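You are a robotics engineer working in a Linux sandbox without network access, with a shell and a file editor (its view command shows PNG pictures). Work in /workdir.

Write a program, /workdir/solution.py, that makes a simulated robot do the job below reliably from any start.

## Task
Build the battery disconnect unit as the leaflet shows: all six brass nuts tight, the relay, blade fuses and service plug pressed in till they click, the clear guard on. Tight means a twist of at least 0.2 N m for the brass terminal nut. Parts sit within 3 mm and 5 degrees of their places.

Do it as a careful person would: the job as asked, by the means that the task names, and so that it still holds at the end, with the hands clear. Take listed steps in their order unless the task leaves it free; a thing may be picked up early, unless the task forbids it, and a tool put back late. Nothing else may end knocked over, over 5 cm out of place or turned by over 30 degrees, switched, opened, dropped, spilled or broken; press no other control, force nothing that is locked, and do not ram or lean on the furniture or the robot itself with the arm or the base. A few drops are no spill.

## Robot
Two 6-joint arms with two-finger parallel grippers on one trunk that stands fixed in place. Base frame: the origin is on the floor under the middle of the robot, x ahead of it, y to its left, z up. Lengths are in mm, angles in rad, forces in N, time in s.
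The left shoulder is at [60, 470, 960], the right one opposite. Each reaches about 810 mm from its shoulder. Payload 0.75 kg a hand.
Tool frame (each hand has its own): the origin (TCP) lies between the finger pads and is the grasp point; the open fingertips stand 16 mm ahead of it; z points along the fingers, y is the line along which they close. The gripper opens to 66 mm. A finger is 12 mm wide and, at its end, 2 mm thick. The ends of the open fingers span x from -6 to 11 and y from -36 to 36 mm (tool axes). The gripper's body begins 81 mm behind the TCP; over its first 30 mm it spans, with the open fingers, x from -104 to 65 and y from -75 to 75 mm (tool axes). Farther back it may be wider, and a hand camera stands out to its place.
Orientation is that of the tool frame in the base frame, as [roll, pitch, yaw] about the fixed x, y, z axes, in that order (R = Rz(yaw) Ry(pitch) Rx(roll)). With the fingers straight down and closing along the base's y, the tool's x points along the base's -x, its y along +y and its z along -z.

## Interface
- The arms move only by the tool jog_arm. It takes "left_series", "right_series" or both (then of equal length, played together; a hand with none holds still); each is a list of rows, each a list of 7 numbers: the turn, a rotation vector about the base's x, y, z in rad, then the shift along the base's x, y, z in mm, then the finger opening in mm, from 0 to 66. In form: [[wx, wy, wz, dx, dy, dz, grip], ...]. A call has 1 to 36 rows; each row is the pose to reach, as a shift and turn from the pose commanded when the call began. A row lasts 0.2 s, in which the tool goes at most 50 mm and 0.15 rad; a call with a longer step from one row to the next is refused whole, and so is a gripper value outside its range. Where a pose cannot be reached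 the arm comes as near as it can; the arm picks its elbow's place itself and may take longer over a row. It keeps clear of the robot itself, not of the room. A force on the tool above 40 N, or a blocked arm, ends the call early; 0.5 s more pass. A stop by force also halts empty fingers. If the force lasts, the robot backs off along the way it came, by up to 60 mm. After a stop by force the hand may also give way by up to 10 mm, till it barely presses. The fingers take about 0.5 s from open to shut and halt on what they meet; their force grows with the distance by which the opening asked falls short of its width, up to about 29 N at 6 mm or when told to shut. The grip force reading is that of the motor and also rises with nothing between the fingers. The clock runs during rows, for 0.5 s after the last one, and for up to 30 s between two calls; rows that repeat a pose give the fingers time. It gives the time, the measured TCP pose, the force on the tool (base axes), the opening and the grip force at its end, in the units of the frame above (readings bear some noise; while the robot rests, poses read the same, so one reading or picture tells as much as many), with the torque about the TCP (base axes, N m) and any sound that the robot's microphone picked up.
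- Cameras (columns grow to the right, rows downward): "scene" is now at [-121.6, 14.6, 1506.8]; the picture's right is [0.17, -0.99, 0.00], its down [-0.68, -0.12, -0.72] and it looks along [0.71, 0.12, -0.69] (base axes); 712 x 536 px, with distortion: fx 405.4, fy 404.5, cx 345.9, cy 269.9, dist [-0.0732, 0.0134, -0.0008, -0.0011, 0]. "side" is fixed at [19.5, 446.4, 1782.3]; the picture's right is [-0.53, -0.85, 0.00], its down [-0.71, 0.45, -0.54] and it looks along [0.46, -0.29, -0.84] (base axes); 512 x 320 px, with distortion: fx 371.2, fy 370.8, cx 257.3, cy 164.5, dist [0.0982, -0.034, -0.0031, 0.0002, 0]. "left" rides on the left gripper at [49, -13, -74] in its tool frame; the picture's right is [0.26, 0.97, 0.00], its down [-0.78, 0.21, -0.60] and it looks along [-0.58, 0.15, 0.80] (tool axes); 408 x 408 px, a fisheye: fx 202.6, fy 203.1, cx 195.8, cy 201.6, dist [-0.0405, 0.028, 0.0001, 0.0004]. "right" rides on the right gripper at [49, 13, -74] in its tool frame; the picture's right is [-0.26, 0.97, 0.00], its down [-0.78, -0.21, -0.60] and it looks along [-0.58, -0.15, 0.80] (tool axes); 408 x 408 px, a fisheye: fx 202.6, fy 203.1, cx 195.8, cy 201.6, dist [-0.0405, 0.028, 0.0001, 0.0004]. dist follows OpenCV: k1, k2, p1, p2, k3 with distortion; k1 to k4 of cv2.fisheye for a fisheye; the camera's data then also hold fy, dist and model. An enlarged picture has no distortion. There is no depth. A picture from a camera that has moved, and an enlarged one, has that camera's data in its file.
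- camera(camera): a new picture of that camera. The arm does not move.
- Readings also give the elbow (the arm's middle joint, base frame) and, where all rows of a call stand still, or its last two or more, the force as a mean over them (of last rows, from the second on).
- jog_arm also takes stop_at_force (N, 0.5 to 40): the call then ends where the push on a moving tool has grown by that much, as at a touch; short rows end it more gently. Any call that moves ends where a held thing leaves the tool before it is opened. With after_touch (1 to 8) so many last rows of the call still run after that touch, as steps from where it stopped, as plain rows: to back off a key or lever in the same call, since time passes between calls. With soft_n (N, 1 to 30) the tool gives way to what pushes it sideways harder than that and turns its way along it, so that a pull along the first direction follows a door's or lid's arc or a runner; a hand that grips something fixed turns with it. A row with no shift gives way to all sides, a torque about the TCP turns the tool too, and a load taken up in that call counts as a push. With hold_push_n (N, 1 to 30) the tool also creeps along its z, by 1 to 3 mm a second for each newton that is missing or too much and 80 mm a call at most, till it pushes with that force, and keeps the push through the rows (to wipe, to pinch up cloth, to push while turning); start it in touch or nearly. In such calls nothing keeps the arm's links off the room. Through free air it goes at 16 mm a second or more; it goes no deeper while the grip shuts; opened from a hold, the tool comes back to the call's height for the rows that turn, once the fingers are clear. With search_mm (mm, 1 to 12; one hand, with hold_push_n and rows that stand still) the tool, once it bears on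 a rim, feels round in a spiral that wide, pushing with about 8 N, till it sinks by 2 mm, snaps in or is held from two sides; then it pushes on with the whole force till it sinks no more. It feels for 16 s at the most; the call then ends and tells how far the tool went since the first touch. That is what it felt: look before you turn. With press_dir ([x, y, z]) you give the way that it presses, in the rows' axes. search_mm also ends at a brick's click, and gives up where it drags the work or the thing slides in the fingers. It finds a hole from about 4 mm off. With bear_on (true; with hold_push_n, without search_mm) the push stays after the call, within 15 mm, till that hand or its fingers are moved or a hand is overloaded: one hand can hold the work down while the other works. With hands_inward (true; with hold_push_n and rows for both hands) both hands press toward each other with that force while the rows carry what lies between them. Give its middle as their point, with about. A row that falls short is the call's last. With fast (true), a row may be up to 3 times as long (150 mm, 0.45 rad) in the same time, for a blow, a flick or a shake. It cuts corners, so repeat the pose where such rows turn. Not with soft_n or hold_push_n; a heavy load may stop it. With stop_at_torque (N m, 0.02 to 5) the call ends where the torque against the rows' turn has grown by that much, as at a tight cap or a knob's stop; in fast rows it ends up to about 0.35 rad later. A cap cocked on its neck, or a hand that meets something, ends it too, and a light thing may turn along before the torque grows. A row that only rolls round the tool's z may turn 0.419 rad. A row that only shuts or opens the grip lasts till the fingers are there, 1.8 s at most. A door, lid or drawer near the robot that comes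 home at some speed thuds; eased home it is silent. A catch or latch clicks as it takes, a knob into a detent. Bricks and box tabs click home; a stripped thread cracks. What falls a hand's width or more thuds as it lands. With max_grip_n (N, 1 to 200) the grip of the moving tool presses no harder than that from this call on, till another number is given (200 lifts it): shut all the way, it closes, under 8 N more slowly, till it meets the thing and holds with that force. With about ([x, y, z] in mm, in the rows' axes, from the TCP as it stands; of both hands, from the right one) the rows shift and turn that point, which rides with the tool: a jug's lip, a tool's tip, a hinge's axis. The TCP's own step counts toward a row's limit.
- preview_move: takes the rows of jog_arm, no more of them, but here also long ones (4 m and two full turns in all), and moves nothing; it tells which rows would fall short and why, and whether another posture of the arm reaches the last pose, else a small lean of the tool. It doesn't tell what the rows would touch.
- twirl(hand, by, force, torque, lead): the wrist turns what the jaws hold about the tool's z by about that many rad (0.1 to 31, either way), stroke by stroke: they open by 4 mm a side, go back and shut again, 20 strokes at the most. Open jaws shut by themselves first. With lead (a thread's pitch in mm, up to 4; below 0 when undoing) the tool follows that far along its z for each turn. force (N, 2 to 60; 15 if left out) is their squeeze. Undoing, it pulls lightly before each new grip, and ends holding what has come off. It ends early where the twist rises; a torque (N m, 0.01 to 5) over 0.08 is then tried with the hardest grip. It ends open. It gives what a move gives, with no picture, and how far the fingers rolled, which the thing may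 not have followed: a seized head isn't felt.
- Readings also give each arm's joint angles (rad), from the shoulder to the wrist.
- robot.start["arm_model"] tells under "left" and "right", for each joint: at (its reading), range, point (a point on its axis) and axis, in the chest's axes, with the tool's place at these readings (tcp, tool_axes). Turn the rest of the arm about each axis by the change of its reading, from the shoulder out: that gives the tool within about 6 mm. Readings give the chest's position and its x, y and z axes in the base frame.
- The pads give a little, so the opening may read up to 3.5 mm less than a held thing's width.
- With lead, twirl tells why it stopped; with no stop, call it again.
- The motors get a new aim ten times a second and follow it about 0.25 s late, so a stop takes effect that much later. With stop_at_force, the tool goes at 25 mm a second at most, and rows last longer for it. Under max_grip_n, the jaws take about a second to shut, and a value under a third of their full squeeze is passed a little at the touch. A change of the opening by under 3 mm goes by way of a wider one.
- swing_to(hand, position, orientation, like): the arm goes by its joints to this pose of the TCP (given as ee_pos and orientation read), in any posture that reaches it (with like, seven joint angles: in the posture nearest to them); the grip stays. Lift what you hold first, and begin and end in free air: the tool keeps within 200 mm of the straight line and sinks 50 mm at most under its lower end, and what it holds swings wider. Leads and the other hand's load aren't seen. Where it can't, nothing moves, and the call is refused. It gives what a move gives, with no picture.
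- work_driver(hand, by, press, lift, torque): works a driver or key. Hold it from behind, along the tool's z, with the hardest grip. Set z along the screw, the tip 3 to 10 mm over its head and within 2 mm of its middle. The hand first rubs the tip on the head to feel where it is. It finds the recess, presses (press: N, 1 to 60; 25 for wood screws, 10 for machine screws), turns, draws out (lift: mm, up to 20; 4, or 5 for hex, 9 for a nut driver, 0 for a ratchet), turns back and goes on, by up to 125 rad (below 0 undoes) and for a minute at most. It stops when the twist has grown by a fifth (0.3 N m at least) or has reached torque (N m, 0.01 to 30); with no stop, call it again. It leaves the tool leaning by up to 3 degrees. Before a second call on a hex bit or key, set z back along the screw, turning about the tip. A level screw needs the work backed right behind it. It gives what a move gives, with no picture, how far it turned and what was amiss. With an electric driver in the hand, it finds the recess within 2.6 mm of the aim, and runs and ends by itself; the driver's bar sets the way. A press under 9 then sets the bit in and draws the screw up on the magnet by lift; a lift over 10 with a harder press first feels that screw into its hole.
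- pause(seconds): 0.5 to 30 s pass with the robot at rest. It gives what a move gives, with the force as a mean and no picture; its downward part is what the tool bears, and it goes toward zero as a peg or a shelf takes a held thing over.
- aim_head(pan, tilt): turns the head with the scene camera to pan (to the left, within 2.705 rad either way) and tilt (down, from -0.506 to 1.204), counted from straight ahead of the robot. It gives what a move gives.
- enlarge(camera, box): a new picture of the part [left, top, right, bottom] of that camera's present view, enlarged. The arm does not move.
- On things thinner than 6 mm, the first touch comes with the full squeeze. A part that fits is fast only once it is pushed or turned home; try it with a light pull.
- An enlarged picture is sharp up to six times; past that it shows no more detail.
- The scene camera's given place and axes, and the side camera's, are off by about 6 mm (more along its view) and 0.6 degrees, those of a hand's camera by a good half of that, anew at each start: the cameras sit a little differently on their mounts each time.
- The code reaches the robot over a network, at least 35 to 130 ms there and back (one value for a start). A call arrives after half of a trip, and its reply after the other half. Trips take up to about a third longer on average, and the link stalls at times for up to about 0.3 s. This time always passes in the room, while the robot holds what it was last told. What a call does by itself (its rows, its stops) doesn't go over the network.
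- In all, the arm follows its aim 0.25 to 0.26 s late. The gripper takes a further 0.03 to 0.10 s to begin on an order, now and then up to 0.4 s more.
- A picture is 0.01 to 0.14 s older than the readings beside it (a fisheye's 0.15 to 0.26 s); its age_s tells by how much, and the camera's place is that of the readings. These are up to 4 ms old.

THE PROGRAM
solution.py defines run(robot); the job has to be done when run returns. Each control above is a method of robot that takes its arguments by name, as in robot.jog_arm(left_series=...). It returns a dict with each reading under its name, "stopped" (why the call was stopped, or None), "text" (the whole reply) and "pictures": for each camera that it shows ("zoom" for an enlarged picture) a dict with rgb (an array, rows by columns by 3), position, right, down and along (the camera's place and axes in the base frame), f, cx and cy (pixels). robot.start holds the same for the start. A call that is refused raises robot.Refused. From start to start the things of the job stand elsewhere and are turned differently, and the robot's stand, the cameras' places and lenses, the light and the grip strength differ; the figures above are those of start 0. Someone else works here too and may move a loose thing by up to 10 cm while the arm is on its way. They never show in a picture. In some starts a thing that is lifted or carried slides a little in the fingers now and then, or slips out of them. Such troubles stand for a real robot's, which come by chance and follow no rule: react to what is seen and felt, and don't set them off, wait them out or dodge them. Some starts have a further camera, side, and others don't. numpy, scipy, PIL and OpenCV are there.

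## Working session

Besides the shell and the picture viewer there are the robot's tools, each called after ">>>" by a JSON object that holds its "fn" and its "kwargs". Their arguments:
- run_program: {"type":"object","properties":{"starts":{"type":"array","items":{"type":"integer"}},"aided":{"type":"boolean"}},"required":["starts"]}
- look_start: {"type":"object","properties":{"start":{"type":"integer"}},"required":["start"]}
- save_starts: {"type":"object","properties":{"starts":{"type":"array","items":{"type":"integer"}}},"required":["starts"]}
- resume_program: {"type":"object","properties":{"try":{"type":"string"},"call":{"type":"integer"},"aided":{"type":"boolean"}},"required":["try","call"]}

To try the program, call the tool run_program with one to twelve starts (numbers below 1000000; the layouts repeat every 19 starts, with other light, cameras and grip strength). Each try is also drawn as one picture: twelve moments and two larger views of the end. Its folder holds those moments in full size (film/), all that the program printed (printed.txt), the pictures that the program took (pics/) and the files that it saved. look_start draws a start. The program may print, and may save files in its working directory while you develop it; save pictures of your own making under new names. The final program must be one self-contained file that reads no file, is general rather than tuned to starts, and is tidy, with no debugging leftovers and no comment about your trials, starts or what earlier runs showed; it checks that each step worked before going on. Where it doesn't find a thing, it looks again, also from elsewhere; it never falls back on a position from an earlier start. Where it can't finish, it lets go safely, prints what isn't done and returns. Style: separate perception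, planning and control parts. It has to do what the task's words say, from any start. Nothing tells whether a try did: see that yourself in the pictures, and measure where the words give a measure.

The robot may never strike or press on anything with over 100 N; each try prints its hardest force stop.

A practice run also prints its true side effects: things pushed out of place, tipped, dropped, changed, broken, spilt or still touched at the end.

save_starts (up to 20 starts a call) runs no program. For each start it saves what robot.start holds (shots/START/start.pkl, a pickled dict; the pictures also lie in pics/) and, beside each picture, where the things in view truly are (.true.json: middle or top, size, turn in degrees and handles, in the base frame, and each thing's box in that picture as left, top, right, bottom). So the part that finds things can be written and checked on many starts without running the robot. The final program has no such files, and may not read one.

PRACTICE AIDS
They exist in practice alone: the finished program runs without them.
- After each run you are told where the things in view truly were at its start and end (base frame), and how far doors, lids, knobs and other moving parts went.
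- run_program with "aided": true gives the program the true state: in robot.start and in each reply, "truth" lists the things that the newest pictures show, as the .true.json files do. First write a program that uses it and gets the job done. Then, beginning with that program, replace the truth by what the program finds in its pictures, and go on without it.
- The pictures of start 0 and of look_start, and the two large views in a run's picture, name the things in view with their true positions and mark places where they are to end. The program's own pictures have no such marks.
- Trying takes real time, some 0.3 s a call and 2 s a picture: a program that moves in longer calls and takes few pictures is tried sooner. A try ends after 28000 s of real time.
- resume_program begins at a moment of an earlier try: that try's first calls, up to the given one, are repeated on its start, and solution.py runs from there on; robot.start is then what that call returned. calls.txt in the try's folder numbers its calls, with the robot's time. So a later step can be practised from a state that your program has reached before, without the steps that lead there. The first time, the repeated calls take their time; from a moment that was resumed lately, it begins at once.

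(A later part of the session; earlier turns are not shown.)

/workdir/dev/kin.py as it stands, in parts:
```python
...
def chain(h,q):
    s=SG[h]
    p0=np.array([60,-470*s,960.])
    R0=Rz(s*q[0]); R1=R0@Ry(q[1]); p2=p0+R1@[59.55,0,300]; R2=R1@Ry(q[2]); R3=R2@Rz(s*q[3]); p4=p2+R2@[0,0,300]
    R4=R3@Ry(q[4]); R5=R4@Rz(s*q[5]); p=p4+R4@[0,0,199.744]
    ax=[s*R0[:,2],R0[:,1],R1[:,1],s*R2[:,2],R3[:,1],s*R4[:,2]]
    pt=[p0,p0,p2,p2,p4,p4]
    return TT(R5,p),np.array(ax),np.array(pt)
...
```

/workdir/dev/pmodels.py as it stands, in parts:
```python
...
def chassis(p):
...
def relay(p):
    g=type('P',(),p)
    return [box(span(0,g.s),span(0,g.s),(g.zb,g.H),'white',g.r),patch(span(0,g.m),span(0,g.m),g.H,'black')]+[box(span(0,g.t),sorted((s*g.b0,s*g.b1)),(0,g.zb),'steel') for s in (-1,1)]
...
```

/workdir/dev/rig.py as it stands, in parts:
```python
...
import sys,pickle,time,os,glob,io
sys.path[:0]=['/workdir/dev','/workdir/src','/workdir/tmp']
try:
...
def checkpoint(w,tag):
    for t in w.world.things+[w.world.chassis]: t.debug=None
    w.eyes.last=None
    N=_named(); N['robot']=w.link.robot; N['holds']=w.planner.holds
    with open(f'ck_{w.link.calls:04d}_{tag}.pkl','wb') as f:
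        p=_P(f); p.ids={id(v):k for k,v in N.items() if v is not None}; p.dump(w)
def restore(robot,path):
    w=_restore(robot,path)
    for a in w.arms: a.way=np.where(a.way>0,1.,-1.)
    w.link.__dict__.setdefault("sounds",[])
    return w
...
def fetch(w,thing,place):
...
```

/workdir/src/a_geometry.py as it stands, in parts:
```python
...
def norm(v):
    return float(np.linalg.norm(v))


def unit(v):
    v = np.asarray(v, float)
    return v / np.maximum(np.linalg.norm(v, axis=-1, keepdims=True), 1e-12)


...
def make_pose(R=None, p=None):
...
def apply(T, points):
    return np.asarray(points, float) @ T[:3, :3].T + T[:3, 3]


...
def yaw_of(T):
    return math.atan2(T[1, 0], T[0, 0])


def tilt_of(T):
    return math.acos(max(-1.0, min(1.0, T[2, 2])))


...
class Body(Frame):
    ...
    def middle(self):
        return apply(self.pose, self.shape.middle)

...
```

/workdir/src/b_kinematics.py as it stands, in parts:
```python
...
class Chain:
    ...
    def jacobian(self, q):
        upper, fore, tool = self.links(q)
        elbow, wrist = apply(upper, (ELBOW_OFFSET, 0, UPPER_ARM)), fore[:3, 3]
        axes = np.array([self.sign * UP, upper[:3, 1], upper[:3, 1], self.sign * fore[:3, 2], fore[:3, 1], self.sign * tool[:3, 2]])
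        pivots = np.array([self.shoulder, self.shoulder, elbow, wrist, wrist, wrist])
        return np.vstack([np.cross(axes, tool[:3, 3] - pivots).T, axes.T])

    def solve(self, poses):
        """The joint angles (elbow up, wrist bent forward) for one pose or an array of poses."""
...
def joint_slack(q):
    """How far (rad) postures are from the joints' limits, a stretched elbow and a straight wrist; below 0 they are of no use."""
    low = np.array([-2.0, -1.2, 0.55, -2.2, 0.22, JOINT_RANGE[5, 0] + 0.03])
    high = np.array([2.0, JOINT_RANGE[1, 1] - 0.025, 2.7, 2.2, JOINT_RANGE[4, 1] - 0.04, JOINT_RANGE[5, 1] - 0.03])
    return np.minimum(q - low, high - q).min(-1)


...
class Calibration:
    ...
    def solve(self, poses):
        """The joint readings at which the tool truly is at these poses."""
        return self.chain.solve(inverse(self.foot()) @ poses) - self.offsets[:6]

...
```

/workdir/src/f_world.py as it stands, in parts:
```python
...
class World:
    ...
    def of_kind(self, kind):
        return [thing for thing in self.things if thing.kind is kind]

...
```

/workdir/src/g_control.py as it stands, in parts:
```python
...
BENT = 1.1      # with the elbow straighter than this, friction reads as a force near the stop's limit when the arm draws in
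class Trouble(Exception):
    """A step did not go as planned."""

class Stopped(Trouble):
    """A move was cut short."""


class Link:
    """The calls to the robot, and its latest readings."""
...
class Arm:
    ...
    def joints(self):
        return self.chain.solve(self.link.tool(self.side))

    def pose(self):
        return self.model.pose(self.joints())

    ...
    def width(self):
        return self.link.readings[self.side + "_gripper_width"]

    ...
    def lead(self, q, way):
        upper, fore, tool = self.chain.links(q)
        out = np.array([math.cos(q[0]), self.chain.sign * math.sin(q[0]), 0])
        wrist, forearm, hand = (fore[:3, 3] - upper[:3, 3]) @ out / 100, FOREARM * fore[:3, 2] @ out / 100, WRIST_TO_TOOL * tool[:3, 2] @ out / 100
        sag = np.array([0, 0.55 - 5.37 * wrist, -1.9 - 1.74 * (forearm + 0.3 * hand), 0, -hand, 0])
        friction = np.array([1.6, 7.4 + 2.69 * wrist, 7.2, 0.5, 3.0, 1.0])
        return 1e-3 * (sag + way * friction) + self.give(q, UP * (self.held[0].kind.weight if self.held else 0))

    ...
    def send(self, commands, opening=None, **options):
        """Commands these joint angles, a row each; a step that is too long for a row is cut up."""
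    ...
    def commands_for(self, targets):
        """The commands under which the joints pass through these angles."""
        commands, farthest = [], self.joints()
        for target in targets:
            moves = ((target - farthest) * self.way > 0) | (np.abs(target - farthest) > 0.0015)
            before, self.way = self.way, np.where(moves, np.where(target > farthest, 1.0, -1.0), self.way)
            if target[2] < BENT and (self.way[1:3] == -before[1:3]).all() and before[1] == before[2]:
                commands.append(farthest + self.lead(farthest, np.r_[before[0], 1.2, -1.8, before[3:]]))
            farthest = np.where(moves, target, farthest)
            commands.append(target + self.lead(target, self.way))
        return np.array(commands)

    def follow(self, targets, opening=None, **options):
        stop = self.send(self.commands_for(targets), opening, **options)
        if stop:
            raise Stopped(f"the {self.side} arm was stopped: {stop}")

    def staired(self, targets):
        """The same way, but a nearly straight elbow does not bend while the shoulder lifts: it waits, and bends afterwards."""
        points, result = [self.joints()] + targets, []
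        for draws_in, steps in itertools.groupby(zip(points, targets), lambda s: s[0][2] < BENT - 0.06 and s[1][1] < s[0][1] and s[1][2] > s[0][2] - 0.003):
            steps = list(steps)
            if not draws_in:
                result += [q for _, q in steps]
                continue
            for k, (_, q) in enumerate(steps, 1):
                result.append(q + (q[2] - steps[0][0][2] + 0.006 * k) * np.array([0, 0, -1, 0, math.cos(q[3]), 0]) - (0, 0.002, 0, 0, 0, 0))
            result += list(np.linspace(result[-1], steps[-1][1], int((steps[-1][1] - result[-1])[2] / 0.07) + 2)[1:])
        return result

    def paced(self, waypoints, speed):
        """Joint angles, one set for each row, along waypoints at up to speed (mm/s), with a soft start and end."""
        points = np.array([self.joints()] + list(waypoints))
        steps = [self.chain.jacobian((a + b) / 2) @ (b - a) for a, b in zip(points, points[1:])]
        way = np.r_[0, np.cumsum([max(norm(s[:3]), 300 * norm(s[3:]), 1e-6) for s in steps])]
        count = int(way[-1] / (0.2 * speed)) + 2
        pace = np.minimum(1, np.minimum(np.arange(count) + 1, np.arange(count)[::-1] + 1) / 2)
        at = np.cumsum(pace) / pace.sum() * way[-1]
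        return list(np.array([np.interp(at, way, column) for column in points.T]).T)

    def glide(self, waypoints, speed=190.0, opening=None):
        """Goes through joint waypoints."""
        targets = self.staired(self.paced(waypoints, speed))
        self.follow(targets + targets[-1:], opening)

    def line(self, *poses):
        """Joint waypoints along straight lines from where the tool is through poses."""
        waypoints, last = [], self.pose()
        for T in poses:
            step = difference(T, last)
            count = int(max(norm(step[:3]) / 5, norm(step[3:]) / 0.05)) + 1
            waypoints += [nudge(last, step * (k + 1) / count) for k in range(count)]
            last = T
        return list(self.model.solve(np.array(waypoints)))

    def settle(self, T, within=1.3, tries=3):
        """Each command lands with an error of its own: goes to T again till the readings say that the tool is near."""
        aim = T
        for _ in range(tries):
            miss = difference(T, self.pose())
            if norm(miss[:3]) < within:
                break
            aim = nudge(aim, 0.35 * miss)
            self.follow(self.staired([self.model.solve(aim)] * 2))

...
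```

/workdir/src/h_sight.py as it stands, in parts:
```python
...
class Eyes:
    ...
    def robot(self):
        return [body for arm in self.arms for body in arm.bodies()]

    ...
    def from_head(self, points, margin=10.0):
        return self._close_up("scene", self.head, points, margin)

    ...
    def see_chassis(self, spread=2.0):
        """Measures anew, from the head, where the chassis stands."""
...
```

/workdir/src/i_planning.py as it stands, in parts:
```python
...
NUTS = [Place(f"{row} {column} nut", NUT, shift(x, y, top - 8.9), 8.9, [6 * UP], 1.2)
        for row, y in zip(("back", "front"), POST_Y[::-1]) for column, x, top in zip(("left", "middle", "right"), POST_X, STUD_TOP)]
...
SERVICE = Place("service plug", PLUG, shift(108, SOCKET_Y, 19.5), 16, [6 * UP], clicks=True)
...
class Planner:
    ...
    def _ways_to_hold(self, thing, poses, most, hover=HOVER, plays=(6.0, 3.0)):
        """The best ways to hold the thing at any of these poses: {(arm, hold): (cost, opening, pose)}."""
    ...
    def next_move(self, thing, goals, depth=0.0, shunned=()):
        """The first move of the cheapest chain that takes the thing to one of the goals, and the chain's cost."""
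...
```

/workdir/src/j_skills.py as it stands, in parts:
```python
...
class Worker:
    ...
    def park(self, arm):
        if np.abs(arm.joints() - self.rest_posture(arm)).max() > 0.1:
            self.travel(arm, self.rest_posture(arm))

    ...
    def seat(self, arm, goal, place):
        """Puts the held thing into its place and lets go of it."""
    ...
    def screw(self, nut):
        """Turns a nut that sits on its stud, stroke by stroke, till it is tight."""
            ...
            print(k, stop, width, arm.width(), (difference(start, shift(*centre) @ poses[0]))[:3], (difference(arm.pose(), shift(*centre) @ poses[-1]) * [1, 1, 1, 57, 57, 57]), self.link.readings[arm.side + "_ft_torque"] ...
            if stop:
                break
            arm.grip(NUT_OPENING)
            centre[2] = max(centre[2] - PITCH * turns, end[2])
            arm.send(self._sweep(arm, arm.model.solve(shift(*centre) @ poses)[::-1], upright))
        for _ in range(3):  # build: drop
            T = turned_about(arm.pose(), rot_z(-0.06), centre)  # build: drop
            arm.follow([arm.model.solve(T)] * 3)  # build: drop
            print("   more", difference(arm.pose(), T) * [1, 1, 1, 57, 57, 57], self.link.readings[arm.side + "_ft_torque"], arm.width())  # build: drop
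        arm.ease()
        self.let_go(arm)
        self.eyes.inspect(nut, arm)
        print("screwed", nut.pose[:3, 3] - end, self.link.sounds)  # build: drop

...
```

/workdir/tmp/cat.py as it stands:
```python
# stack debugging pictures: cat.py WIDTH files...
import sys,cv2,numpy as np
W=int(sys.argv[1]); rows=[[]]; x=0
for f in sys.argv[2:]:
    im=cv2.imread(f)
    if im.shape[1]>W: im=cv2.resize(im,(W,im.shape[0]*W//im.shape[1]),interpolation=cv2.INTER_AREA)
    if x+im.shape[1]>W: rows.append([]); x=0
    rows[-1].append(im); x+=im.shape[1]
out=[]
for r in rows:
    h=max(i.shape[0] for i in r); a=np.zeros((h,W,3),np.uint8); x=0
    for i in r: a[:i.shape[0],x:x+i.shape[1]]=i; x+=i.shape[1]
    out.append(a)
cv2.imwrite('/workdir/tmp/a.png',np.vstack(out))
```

```bash
cd /workdir
python3 - <<'E'
p='src/g_control.py'; s=open(p).read()
s=s.replace('''            before, self.way = self.way, np.where(moves, np.where(target > farthest, 1.0, -1.0), self.way)
            if target[2] < BENT and (self.way[1:3] == -before[1:3]).all() and before[1] == before[2]:
                commands.append(farthest + self.lead(farthest, np.r_[before[0], 1.2, -1.8, before[3:]]))
''','''            self.way = np.where(moves, np.where(target > farthest, 1.0, -1.0), self.way)
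''')
a=s.index('    def follow(self'); b=s.index('    def line(')
s=s[:a]+'''    def follow(self, targets, opening=None, **options):
        """Passes through these joint angles, a row each, and comes to rest. Tells why it was stopped, if it was."""
        return self.send(self.commands_for(list(targets) + [targets[-1]]), opening, **options)

    def paced(self, waypoints, speed):
        """Joint angles, one set for each row, along waypoints at up to speed (mm/s), with a soft start and end."""
        points = np.array([self.joints()] + list(waypoints))
        steps = [self.chain.jacobian((a + b) / 2) @ (b - a) for a, b in zip(points, points[1:])]
        speeds = np.minimum(speed, 25 + 350 * np.maximum(0, (points[1:, 2] + points[:-1, 2]) / 2 - 0.82))
        time = np.r_[0, np.cumsum([max(norm(s[:3]), 300 * norm(s[3:]), 1e-6) for s in steps] / speeds)]
        count = int(time[-1] / 0.2) + 2
        pace = np.minimum(1, np.minimum(np.arange(count) + 1, np.arange(count)[::-1] + 1) / 2)
        return list(np.array([np.interp(np.cumsum(pace) / pace.sum() * time[-1], time, column) for column in points.T]).T)

    def glide(self, waypoints, speed=190.0, opening=None):
        """Goes through joint waypoints in free air. Friction alone may stop a stretched arm, which then goes on more slowly."""
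        waypoints = np.array(waypoints)
        for attempt in range(4):
            stop = self.follow(self.paced(waypoints, speed), opening)
            if not stop:
                return
            waypoints, speed = waypoints[np.abs(waypoints - self.joints()).sum(1).argmin():], min(speed, 40) / 2
            if attempt and self.joints()[2] < BENT:
                self._bend_elbow()
                waypoints = waypoints[np.argmax(np.r_[waypoints[:-1, 2] > BENT - 0.1, True]):]
        raise Trouble(f"the {self.side} arm was stopped: {stop}")

    def _bend_elbow(self):
        """Lifts by the shoulder, then bends the elbow: with one joint at a time the friction reads as less."""
        q = self.joints()
        bend = BENT - q[2]
        for step in ((-0.6 * bend - 0.04, -0.02), (0.02, bend)):
            q = q + (0, *step, 0, -sum(step), 0)
            self.follow(self.paced([q], 40))

'''+s[b:]
s=s.replace("            self.follow(self.staired([self.model.solve(aim)] * 2))","            self.follow([self.model.solve(aim)])")
s=s.replace('''class Stopped(Trouble):
    """A move was cut short."""


''','')
open(p,'w').write(s)
E
cat > solution.py <<'E'
import sys; sys.path.insert(0,'/workdir/dev')
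from rig import *
import traceback
def run(robot):
    w=restore(robot,'023_start4/ck_*back_contactor.pkl'); W=w.world
    for place in BARS[1:]+[PLATE]+SMALL_PARTS+[COVER,SERVICE]:
        print('==',place.name,w.link.calls,w.link.readings['clock'],'f',__import__('rig')._n)
        thing=min([t for t in W.of_kind(place.kind) if not t.place],key=lambda t:norm(t.pose[:3,3]-W.chassis.pose[:3,3]))
        try:
            arm,goal=fetch(w,thing,place); w.seat(arm,goal,place)
            w.park(arm); w.eyes.see_chassis()
            checkpoint(w,place.name.replace(' ','_'))
        except Exception as e:
            print(traceback.format_exc()[-300:])
            if any(a.held for a in w.arms): return
E
./py -c "from rig import *"
```

```text
(no output)
```

>>> {"fn": "resume_program", "kwargs": {"try": "023_start4", "call": 158}}

```text
start 4: the program ran to its end; ended at 493 s after 137 calls; force stops 0; side effects: du guard is still touched; picture: runs/026_start4/film.png
truly, at the start (base frame, mm): disconnect unit chassis middle [492.0, -28.0, 778.0], turned -90.0 degrees; contactor middle [603.0, -262.0, 773.0], turned -90.0 degrees; contactor middle [705.0, -361.0, 765.0], turned -53.0 degrees; main fuse middle [528.0, -262.0, 764.0], turned -90.0 degrees; current sensor middle [361.0, -455.0, 759.0], turned -179.0 degrees; barrier plate middle [469.0, 280.0, 780.0], turned -90.0 degrees; precharge resistor middle [351.0, -80.0, 749.0], turned 98.0 degrees; clear touch guard middle [656.0, 312.0, 795.0], turned 156.0 degrees; brass terminal nut middle [310.0, 168.0, 749.0], turned 11.0 degrees; brass terminal nut middle [426.0, 182.0, 756.0], turned 160.0 degrees; brass terminal nut middle [294.0, 246.0, 748.0], turned 121.0 degrees;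 brass terminal nut middle [319.0, 16.0, 748.0], turned 157.0 degrees; brass terminal nut middle [301.0, 335.0, 752.0], turned 92.0 degrees; brass terminal nut middle [523.0, 172.0, 756.0], turned -82.0 degrees; precharge relay middle [373.0, -295.0, 763.0], turned 52.0 degrees; yellow blade fuse middle [532.0, -494.0, 744.0], turned 129.0 degrees
truly, at the end (base frame, mm): disconnect unit chassis middle [388.0, -27.0, 778.0], turned -90.0 degrees; contactor middle [459.0, -75.0, 781.0], turned -90.0 degrees; contactor middle [388.0, -75.0, 781.0], turned 90.0 degrees; main fuse middle [460.0, 21.0, 805.0], turned -90.0 degrees; current sensor middle [388.0, 19.0, 808.0], turned 90.0 degrees; barrier plate middle [424.0, -28.0, 788.0], turned -90.0 degrees; precharge resistor middle [447.0, -225.0, 757.0], turned -22.0 degrees; clear touch guard middle [655.0, 314.0, 820.0], turned 156.0 degrees; brass terminal nut middle [310.0, 168.0, 749.0], turned 11.0 degrees; brass terminal nut middle [426.0, 182.0, 756.0], turned 160.0 degrees; brass terminal nut middle [294.0, 246.0, 748.0], turned 121.0 degrees; brass terminal nut middle [368.0, 213.0, 756.0], turned -55.0 degrees; brass terminal nut middle [301.0, 335.0, 752.0], turned 92.0 degrees; brass terminal nut middle [523.0, 172.0, 756.0], turned -82.0 degrees; precharge relay middle [313.0, -1.0, 780.0], turned -90.0 degrees; yellow blade fuse middle [532.0, -494.0, 744.0], turned 129.0 degrees
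1 -0.34 -0.02  0.07]
width 27.0 27.7 25.7
in hand [ 0.19  0.34 -1.07 -0.23  0.07 -0.19] 27.0
aim [ 0.16  0.04  0.75 -0.88 -0.27  0.24] [-0.05 -0.13  0.4  -0.16  0.05 -0.02]
enter 0 10.8 [-0.44  0.42  7.42  0.07  0.21  0.07] [-1.4 -4.   8.1]
press 0 [-0.58  0.63  5.12  0.07  0.21 -0.05] [-1.1 -3.9 12. ] []
press 6 [-0.25  0.1   0.53  0.16  0.22 -0.11] [-0.3 -1.4 11.2] []
press 12 [-0.49  0.05 -0.26 -0.03  0.11  0.12] [ -4.3 -10.3  19.5] []
press 18 [-0.34 -0.11 -0.18  0.07  0.05  0.24] [ 6.2  8.2 10.9] []
press 24 [-0.3  -0.15 -0.39 -0.03 -0.01  0.12] [ 6.3  7.5 18.7] []
seated relay [-0.43 -0.18 -0.19  0.07  0.05  0.07]
== resistor 286 471.6 f [27]
rig.py", line 68, in fetch
    print('cost %.1f'%cost,move.arm.side,move.final,'tilt %.0f %.0f'%(180-tilt_of(thing.pose@move.hold)/DEG,180-tilt_of(move.goal@move.hold)/DEG),'%.1fs'%(time.process_time()-t0))
                           ^^^^^^^^
AttributeError: 'NoneType' object has no attribute 'arm'

== yellow blade fuse 286 471.6 f [27]
rig.py", line 68, in fetch
    print('cost %.1f'%cost,move.arm.side,move.final,'tilt %.0f %.0f'%(180-tilt_of(thing.pose@move.hold)/DEG,180-tilt_of(move.goal@move.hold)/DEG),'%.1fs'%(time.process_time()-t0))
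                           ^^^^^^^^
AttributeError: 'NoneType' object has no attribute 'arm'

== green blade fuse 286 471.6 f [27]
rig.py", line 68, in fetch
    print('cost %.1f'%cost,move.arm.side,move.final,'tilt %.0f %.0f'%(180-tilt_of(thing.pose@move.hold)/DEG,180-tilt_of(move.goal@move.hold)/DEG),'%.1fs'%(time.process_time()-t0))
                           ^^^^^^^^
AttributeError: 'NoneType' object has no attribute 'arm'

== blue blade fuse 286 471.6 f [27]
rig.py", line 68, in fetch
    print('cost %.1f'%cost,move.arm.side,move.final,'tilt %.0f %.0f'%(180-tilt_of(thing.pose@move.hold)/DEG,180-tilt_of(move.goal@move.hold)/DEG),'%.1fs'%(time.process_time()-t0))
                           ^^^^^^^^
AttributeError: 'NoneType' object has no attribute 'arm'

== guard 286 471.6 f [27]
cost 1.1 left True tilt 27 30 0.0s
take: off 1.2751150714845214 0.06054597358586042
at grasp [ 0.2   0.5  -0.17  0.1   0.04 -0.14]
width 17.7 16 26.3
in hand [ 0.99 -0.23 -0.47  0.    0.16 -0.11] 17.7
rm.width()), arm.held), 120 if arm.held else 190, opening)
              ~~~~~~~~~~~~~~~~~~^^^^^^^^^^^^^^^^^^^^^^^^^^^^^^^^^^^^^^^^^^^^^
  File "/workdir/src/i_planning.py", line 374, in route
    raise Trouble(f"no clear way for the {arm.side} arm")
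g_control.Trouble: no clear way for the left arm
```

```bash
cd /workdir; head -62 runs/026_start4/printed.txt | cut -c1-130; grep -i -n "click\|sound" runs/026_start4/calls.txt | head; ls runs/026_start4/*.pkl; ./py tmp/cat.py 1500 runs/026_start4/f02[3-6]*.jpg
```

```text
RESTORE differs 0.31622776601680197
== front contactor 158 294.7 f [0]
cost 2.9 right True tilt 31 30 0.2s
take: off 9.717727688411358 0.5636273251071501
cost 2.5 right True tilt 31 30 0.0s
take: off 0.2668668054377046 0.186878583937847
at grasp [ 0.31  0.24  0.09  0.06 -0.11  0.21]
width 41.6 41.4 26.2
in hand [-0.61 -0.42 -0.52  0.39 -0.23  0.12] 41.6
aim [ 0.29  0.15  0.21  0.36  1.36 -0.59] [ 0.35 -0.54  0.37 -0.12  0.05 -0.07]
aim [-0.11 -0.1  -0.02  0.07  0.09  0.17] [ 0.1  -0.44  0.4  -0.01  0.09  0.02]
enter 0 15.2 [ 0.94 -0.34  6.59  0.06 -0.35  0.31] [3.  2.6 2.1]
press 2 [ 0.63  0.11 -0.78  0.06 -0.07  0.21] [6.1 3.3 7.9] []
seated front contactor [ 0.26  0.37 -0.96  0.81  0.16  0.57]
== main fuse 192 339.0 f [7]
cost 1.8 right True tilt 38 37 0.1s
take: off 1.6011244539315928 1.102754169887097
at grasp [ 0.23  0.08  0.25 -0.12 -0.04 -0.  ]
width 25.0 25.8 26.2
in hand [ 0.29  0.21 -1.5   1.12  1.03 -0.26] 25.0
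aim [ 0.07 -0.99 -0.21 -0.17 -0.26 -0.14] [ 0.02 -0.5  -0.39  0.08  0.05 -0.02]
enter 0 12.2 [ 1.07 -0.88  4.   -0.04 -0.57  0.26] [3.9 1.9 4.4]
press 2 [-0.66 -0.21  0.49  0.14  0.25  0.06] [0.4 0.6 8.3] []
seated main fuse [-0.65 -0.31  0.69  0.14  0.25  0.06]
== current sensor 216 368.8 f [12]
cost 0.6 right True tilt 22 22 0.0s
take: off 0.4682380167055529 0.18076407122965818
at grasp [-0.62  0.23 -0.21 -0.12  0.13  0.2 ]
width 29.4 29.8 25.8
in hand [ 0.17  0.15 -0.99 -0.04 -0.29  0.11] 29.4
aim [-0.42 -0.32  0.25  0.23 -0.59 -0.16] [-0.29 -0.55  0.21 -0.11 -0.1  -0.11]
enter 0 12.2 [-0.14  0.88  5.31  0.05  0.15 -0.1 ] [2.5 3.  6. ]
press 2 [ 0.12  0.68 -0.3   0.16  0.15  0.01] [-1.  -1.6  7.2] []
seated current sensor [ 0.83  0.3  -0.45 -0.01 -0.08 -0.02]
== barrier plate 239 399.0 f [17]
cost 1.1 left True tilt 29 30 0.0s
take: off 1.4657604343997879 1.301284302224853
at grasp [-0.36  0.2   0.35  0.26  0.05 -0.09]
width 2.0 3 26.2
in hand [-0.64 -0.87 -0.46  0.66 -0.27  0.28] 2.0
aim [-0.13 -0.31 -1.16 -0.15 -0.75  0.13] [ 0.26 -0.34 -0.4  -0.07 -0.12 -0.  ]
enter 0 25.6 [-0.29  0.01 19.88  0.14 -0.17 -0.28] [ 4.1 -3.1  5.5]
press 2 [-0.08  0.68  0.02  0.13 -0.02  0.13] [-3.6  6.1  7.9] []
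seated barrier plate [ 3.32 -4.    6.32 -4.14 -2.08  0.12]
== relay 260 428.0 f [22]
cost 0.6 right True tilt 13 30 0.0s
take: off 0.13663056443856328 0.484958646591165
at grasp [-0.27 -0.16 -0.01 -0.34 -0.02  0.07]
width 27.0 27.7 25.7
in hand [ 0.19  0.34 -1.07 -0.23  0.07 -0.19] 27.0
aim [ 0.16  0.04  0.75 -0.88 -0.27  0.24] [-0.05 -0.13  0.4  -0.16  0.05 -0.02]
enter 0 10.8 [-0.44  0.42  7.42  0.07  0.21  0.07] [-1.4 -4.   8.1]
press 0 [-0.58  0.63  5.12  0.07  0.21 -0.05] [-1.1 -3.9 12. ] []
press 6 [-0.25  0.1   0.53  0.16  0.22 -0.11] [-0.3 -1.4 11.2] []
press 12 [-0.49  0.05 -0.26 -0.03  0.11  0.12] [ -4.3 -10.3  19.5] []
press 18 [-0.34 -0.11 -0.18  0.07  0.05  0.24] [ 6.2  8.2 10.9] []
press 24 [-0.3  -0.15 -0.39 -0.03 -0.01  0.12] [ 6.3  7.5 18.7] []
seated relay [-0.43 -0.18 -0.19  0.07  0.05  0.07]
== resistor 286 471.6 f [27]
rig.py", line 68, in fetch
    print('cost %.1f'%cost,move.arm.side,move.final,'tilt %.0f %.0f'%(180-tilt_of(thing.pose@move.hold)/DEG,180-tilt_of(move.goal@
                           ^^^^^^^^
runs/026_start4/ck_0192_front_contactor.pkl
runs/026_start4/ck_0216_main_fuse.pkl
runs/026_start4/ck_0239_current_sensor.pkl
runs/026_start4/ck_0260_barrier_plate.pkl
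runs/026_start4/ck_0286_relay.pkl
runs/026_start4/moves.pkl
```

```bash
cd /workdir
ls runs/002_start0/pics runs/003_start0/pics | head -70; ls runs/026_start4/*.jpg | tr '\n' ' '
```

```text
runs/002_start0/pics:
000_left.json
000_left.png
000_right.json
000_right.png
000_scene.json
000_scene.png
000_side.json
000_side.png
001_zoom.json
001_zoom.png
002_zoom.json
002_zoom.png
003_zoom.json
003_zoom.png
004_zoom.json
004_zoom.png
005_zoom.json
005_zoom.png
006_zoom.json
006_zoom.png
007_zoom.json
007_zoom.png
008_zoom.json
008_zoom.png
009_zoom.json
009_zoom.png
010_zoom.json
010_zoom.png

runs/003_start0/pics:
000_left.json
000_left.png
000_right.json
000_right.png
000_scene.json
000_scene.png
000_side.json
000_side.png
003_left.json
003_left.png
004_zoom.json
004_zoom.png
055_left.json
055_left.png
056_zoom.json
056_zoom.png
runs/026_start4/f001_inspect.jpg runs/026_start4/f002_inspect.jpg runs/026_start4/f003_held.jpg runs/026_start4/f004_seat.jpg runs/026_start4/f005_seat.jpg runs/026_start4/f006_inspect.jpg runs/026_start4/f007_chassis.jpg runs/026_start4/f008_inspect.jpg runs/026_start4/f009_held.jpg runs/026_start4/f010_seat.jpg runs/026_start4/f011_inspect.jpg runs/026_start4/f012_chassis.jpg runs/026_start4/f013_inspect.jpg runs/026_start4/f014_held.jpg runs/026_start4/f015_seat.jpg runs/026_start4/f016_inspect.jpg runs/026_start4/f017_chassis.jpg runs/026_start4/f018_inspect.jpg runs/026_start4/f019_held.jpg runs/026_start4/f020_seat.jpg runs/026_start4/f021_inspect.jpg runs/026_start4/f022_chassis.jpg runs/026_start4/f023_inspect.jpg runs/026_start4/f024_held.jpg runs/026_start4/f025_seat.jpg runs/026_start4/f026_inspect.jpg runs/026_start4/f027_chassis.jpg runs/026_start4/f028_inspect.jpg runs/026_start4/f029_held.jpg 
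```

```bash
cd /workdir; python3 - <<'E'
import cv2,glob,numpy as np
ims=[cv2.imread(f) for f in sorted(glob.glob('runs/002_start0/pics/0*_zoom.png'))]
print([i.shape for i in ims])
t=[cv2.resize(i,(300,226)) for i in ims]
cv2.imwrite('tmp/b.png',np.vstack([np.hstack(t[:5]),np.hstack(t[5:10])]))
E
```

```text
[(539, 712, 3), (539, 712, 3), (539, 712, 3), (539, 712, 3), (539, 712, 3), (539, 712, 3), (539, 712, 3), (539, 712, 3), (539, 712, 3), (539, 712, 3)]
```

View /workdir/tmp/b.png

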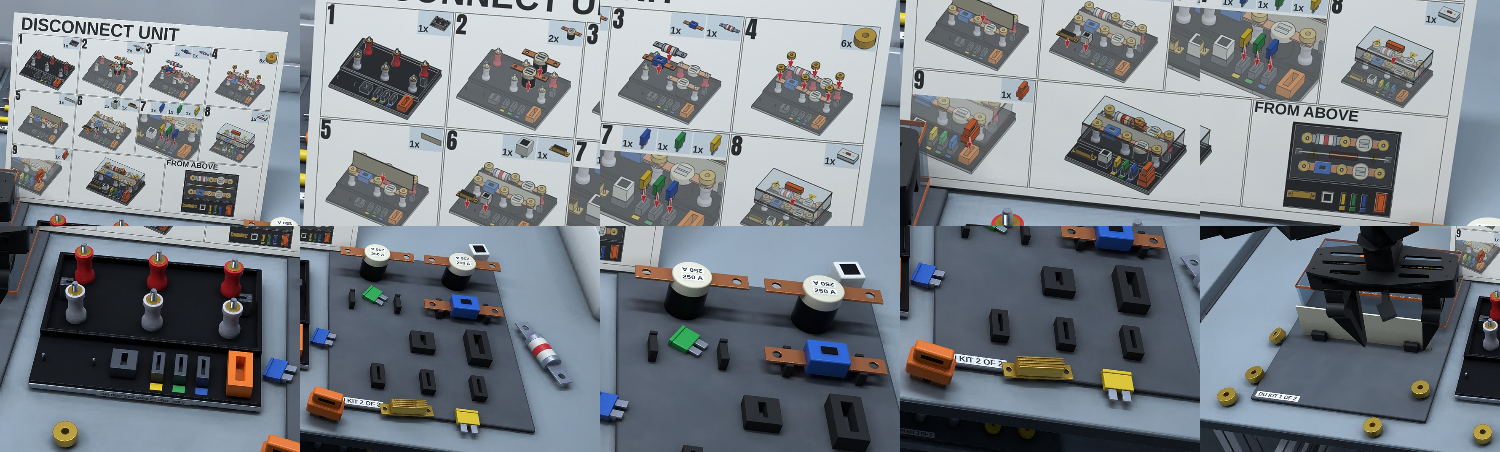

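```bash
cd /workdir; cat > tmp/c4.py <<'E'
from rig import *
w=restore(None,'026_start4/ck_*relay.pkl'); W=w.world; P=w.planner
for t in W.things: print(t.kind.name,t.middle(),'%.0f %.0f'%(tilt_of(t.pose)/DEG,yaw_of(t.pose)/DEG),t.place and t.place.name)
for place in SMALL_PARTS[1:]:
    t=W.of_kind(place.kind)[0]; goals=np.array([W.chassis.pose@place.pose@make_pose(r) for r in t.kind.turns])
    s=P._ways_to_hold(t,[t.pose],90); e=P._ways_to_hold(t,goals,120,place.depth+15,(3.,))
    print(place.name,len(s),len(e),min([x[0] for x in s.values()],default=0),min([x[0] for x in e.values()],default=0),P.next_move(t,goals[:1],place.depth)[0])
E
./py tmp/c4.py;  ./py tmp/cat.py 1500 runs/026_start4/f021*.jpg runs/026_start4/f02[57]*.jpg
```

```text
guard [645.25 315.59 783.94] 3 156 None
barrier plate [412.43 -27.1  783.02] 5 -90 barrier plate
current sensor [377.99  21.62 797.1 ] 0 90 current sensor
resistor [ 437.87 -222.9   730.26] 1 -22 None
contactor [378.12 -72.9  769.58] 1 91 front contactor
contactor [450.24 -72.68 769.85] 2 90 back contactor
service plug [ 434.59 -509.24  753.65] 1 -29 None
nut [415.28 184.46 744.95] 1 40 None
relay [302.79   1.86 768.54] 0 -90 relay
nut [281.44 247.24 739.77] 1 -118 None
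nut [357.32 216.07 743.97] 1 126 None
blue blade fuse [ 570.83 -515.26  733.11] 87 -119 None
nut [512.21 174.73 745.29] 1 -19 None
nut [288.85 337.34 741.81] 91 93 None
yellow blade fuse [ 525.21 -492.33  731.51] 88 -49 None
green blade fuse [ 481.16 -480.42  739.  ] 101 -134 None
main fuse [449.8   22.83 793.93] 180 90 main fuse
nut [299.38 170.03 737.46] 7 12 None
resistor 0 48 0 0.02147384598290162 inf
yellow blade fuse 6 240 0.6197441197370426 0.06340111300684087 inf
green blade fuse 15 204 0.7261320655374244 0.06339521596248851 inf
blue blade fuse 10 204 0.3163584388311066 0.06339409241545464 inf
```

View /workdir/tmp/a.png

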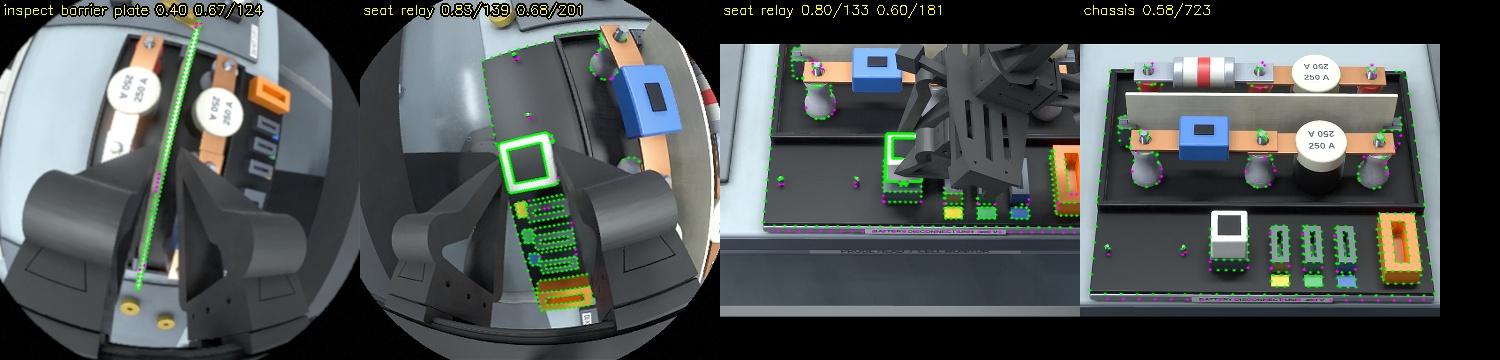

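```bash
cd /workdir; cat dev/viz.py | head -18; cat > solution.py <<'E'
import sys; sys.path.insert(0,'/workdir/dev')
from rig import *
import traceback
def run(robot):
    w=restore(robot,'026_start4/ck_*current_sensor.pkl'); W=w.world
    call=w.link.call; seen=set(robot.start)
    def spy(name,**a):
        r=call(name,**a); new=set(r)-seen
        if new or 'click' in r['text'] or 'micro' in r['text']: print('NEW',name,{k:r[k] for k in new},r['text'][-300:]); seen.update(new)
        return r
    w.link.call=spy
    arm=w.arms[1]; eye=W.head.pose[:3,3]; p=np.array([330,-250,1080.]); d=unit(p-eye); out=[]
    side=unit(np.cross(d,UP)); up=np.cross(side,d)
    for name,z,y in (('a',-up,d),('b',-up,side),('c',d,side),('d',-up,-side),('e',unit(-up-0.8*d),side)):
        R=np.c_[np.cross(y,z),y,z]; T=make_pose(R,p+80*z); q=arm.model.solve(T)
        if joint_slack(q)<0: print('skip',name,q); continue
        arm.glide([q],opening=30); pic=w.eyes.from_head(apply(arm.pose(),[(0,0,-50)]),110); out.append((pic,arm.pose(),arm.width()))
    pickle.dump(out,open('hand.pkl','wb')); w.park(arm)
    for place in [SERVICE,NUTS[1]]:
        print('==',place.name,w.link.calls,w.link.readings['clock'],'f',__import__('rig')._n)
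        thing=min([t for t in W.of_kind(place.kind) if not t.place],key=lambda t:norm(t.pose[:3,3]-W.chassis.pose[:3,3]))
        try:
            arm,goal=fetch(w,thing,place); w.seat(arm,goal,place)
            if place.kind is NUT: w.screw(thing)
            w.park(arm); w.eyes.see_chassis()
        except Exception as e:
            print(traceback.format_exc()[-300:])
            if any(a.held for a in w.arms): return
E
python3 - <<'E'
p='/workdir/src/j_skills.py'; s=open(p).read()
s=s.replace("arm.follow([arm.model.solve(T)] * 3)","arm.follow([arm.model.solve(T)] * 2)")
open(p,'w').write(s)
E
```

```text
import sys; sys.path.insert(0,'/workdir/src')
from c_fitting import *
def overlay(pic,bodies,scene,size=450,box_=None,gamma=0.75,pad=1.15,most=1500):
    E=[Edges(pic,b,scene,1,most) for b in bodies]; E=[e for e in E if e.count]
    if box_ is None:
        if E:
            px=np.vstack([e.pixels for e in E]); c=(px.min(0)+px.max(0))/2; h=(px.max(0)-px.min(0)).max()/2*pad+4
        else: c=pic.project(bodies[0].middle()); h=80
    elif box_=='all': c=pic.size/2; h=pic.size.max()/2
    else: c=np.array(box_[:2],float); h=box_[2]
    s=size/(2*h); o=c-h
    im=cv2.warpAffine(pic.rgb,np.array([[s,0,-o[0]*s],[0,s,-o[1]*s]]),(size,size),flags=cv2.INTER_CUBIC)
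    im=(255*(im/255.)**gamma).astype(np.uint8)
    for e in E:
        miss,fit=e.match(e.moved(),2.0)
        for p,f in zip((e.pixels-o)*s,fit):
            cv2.circle(im,(int(p[0]*16),int(p[1]*16)),12,(0,255,0) if f>0.25 else (255,0,255),-1,cv2.LINE_AA,4)
    return im
```

>>> {"fn": "resume_program", "kwargs": {"try": "026_start4", "call": 239}}

```text
start 4: the program ran to its end; ended at 847 s after 268 calls; force stops 0; side effects: none; picture: runs/027_start4/film.png
truly, at the start (base frame, mm): disconnect unit chassis middle [492.0, -28.0, 778.0], turned -90.0 degrees; contactor middle [603.0, -262.0, 773.0], turned -90.0 degrees; contactor middle [705.0, -361.0, 765.0], turned -53.0 degrees; main fuse middle [528.0, -262.0, 764.0], turned -90.0 degrees; current sensor middle [361.0, -455.0, 759.0], turned -179.0 degrees; barrier plate middle [469.0, 280.0, 780.0], turned -90.0 degrees; precharge resistor middle [351.0, -80.0, 749.0], turned 98.0 degrees; clear touch guard middle [656.0, 312.0, 795.0], turned 156.0 degrees; brass terminal nut middle [310.0, 168.0, 749.0], turned 11.0 degrees; brass terminal nut middle [426.0, 182.0, 756.0], turned 160.0 degrees; brass terminal nut middle [294.0, 246.0, 748.0], turned 121.0 degrees; brass terminal nut middle [319.0, 16.0, 748.0], turned 157.0 degrees; brass terminal nut middle [301.0, 335.0, 752.0], turned 92.0 degrees; brass terminal nut middle [523.0, 172.0, 756.0], turned -82.0 degrees; precharge relay middle [373.0, -295.0, 763.0], turned 52.0 degrees; yellow blade fuse middle [532.0, -494.0, 744.0], turned 129.0 degrees
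truly, at the end (base frame, mm): disconnect unit chassis middle [388.0, -27.0, 778.0], turned -90.0 degrees; contactor middle [460.0, -75.0, 781.0], turned -90.0 degrees; contactor middle [388.0, -75.0, 781.0], turned 90.0 degrees; main fuse middle [459.0, 21.0, 805.0], turned -90.0 degrees; current sensor middle [388.0, 20.0, 808.0], turned 90.0 degrees; barrier plate middle [469.0, 280.0, 780.0], turned -90.0 degrees; precharge resistor middle [447.0, -225.0, 757.0], turned -22.0 degrees; clear touch guard middle [656.0, 312.0, 795.0], turned 156.0 degrees; brass terminal nut middle [460.0, -27.0, 814.0], turned 94.0 degrees; brass terminal nut middle [426.0, 182.0, 756.0], turned 160.0 degrees; brass terminal nut middle [294.0, 246.0, 748.0], turned 121.0 degrees; brass terminal nut middle [368.0, 213.0, 756.0], turned -55.0 degrees; brass terminal nut middle [301.0, 335.0, 752.0], turned 92.0 degrees; brass terminal nut middle [523.0, 172.0, 756.0], turned -82.0 degrees; precharge relay middle [373.0, -295.0, 763.0], turned 52.0 degrees; yellow blade fuse middle [532.0, -494.0, 744.0], turned 129.0 degrees
0.06] [-0.02  0.88  0.12 -0.18 -0.37  0.03] [-0.13, -0.43, 0.12]
33 None 25.3 24.1 [ 0.14 -0.11 -1.16] [-0.28 -0.99 -1.31 -0.06 -0.38  0.09] [-0.13, -0.45, 0.12]
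34 None 25.0 24.7 [-0.24 -0.1  -0.  ] [ 0.2  -0.91 -0.11 -0.24 -0.27 -0.08] [-0.16, -0.47, 0.16]
35 None 25.3 24.6 [ 0.76 -0.01  0.27] [ 0.01 -0.18  0.09  0.17 -0.22 -0.1 ] [-0.22, -0.41, 0.14]
36 None 25.4 24.2 [ 0.95 -0.11  0.57] [-0.09 -1.31  0.92 -0.3  -0.47 -0.09] [-0.2, -0.61, 0.17]
37 None 25.4 24.2 [-0.13  0.22 -0.63] [-0.1   0.51 -0.74  0.16 -0.27 -0.19] [-0.18, -0.51, 0.16]
38 None 25.5 24.4 [ 0.54  0.3  -0.25] [-0.09 -1.01 -0.7  -0.18 -0.37  0.03] [-0.11, -0.53, 0.17]
39 None 25.2 24.0 [ 0.21  0.67 -0.06] [ 0.21 -0.8   0.11 -0.07 -0.37 -0.26] [-0.15, -0.6, 0.15]
40 None 25.3 24.5 [-0.46  0.6  -1.85] [-0.18 -0.28 -1.87  0.16 -0.37 -0.26] [-0.05, -0.46, 0.19]
41 None 25.2 24.2 [-0.4  -0.27 -0.47] [ 0.01  0.43 -0.55  0.34 -0.17 -0.13] [-0.13, -0.5, 0.11]
42 None 25.2 24.7 [-0.32  1.74 -1.74] [ 0.11  0.6  -1.18  0.11 -0.37 -0.03] [-0.25, -0.43, 0.16]
43 None 25.5 24.4 [-0.14  0.11 -1.44] [-0.07 -0.36 -1.16  0.34 -0.28 -0.19] [0.12, -0.27, 0.07]
44 None 25.5 24.5 [ 0.77 -0.3  -0.57] [-0.01  0.18 -0.66 -0.08 -0.26 -0.31] [-0.06, -0.58, 0.18]
45 None 25.2 24.3 [0.36 0.02 0.24] [ 0.11 -0.28  0.13  0.11 -0.27 -0.19] [0.26, -0.09, -0.04]
46 None 25.4 24.1 [-1.13  0.01 -1.65] [ 0.01  1.02 -1.74  0.33 -0.22 -0.16] [-0.11, -0.52, 0.13]
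47 None 25.7 24.4 [ 1.46 -0.1  -0.17] [-0.19 -0.9  -0.35 -0.06 -0.01 -0.03] [-0.14, -0.52, 0.3]
NEW jog_arm {'stopped in row 5 (left hand)': 'the torque grew by the amount asked; the commanded pose is now the measured one'} ints allow a turn about the tool's z of: [2.618, -3.316]
chest position: [-0.1, 0.1, 960.0]
chest axes: [[1.0, 0.0, 0.0001], [0.0, 1.0, 0.0], [-0.0001, 0.0, 1.0]]
head pan, tilt: [0.0, 0.85]
stopped in row 5 (left hand): the torque grew by the amount asked; the commanded pose is now the measured one
48 stopped in row 5 (left hand): the torque grew by the amount asked; the commanded pose is now the measured one 25.4 24.3 [ 0.16  0.31 -0.26] [ 0.01 -0.51 -0.39 -0.42  0.44 25.38] [-0.23, 0.07, -0.01]
   more [-0.53  0.04  0.32 -0.34  0.36  1.37] [-0.21, -0.38, 0.45] 24.6
   more [ 0.07  0.22  0.05 -0.2   0.32  1.07] [0.01, -0.42, 0.46] 24.6
   more [ 0.28  0.27 -0.23 -0.06  0.3   1.1 ] [-0.02, -0.3, 0.43] 25.2
NEW enlarge {'4.32 times; it has an f, cx and cy of its own': ''} 4.32 times; it has an f, cx and cy of its own
screwed [-0.2   0.14 -0.15] []
```

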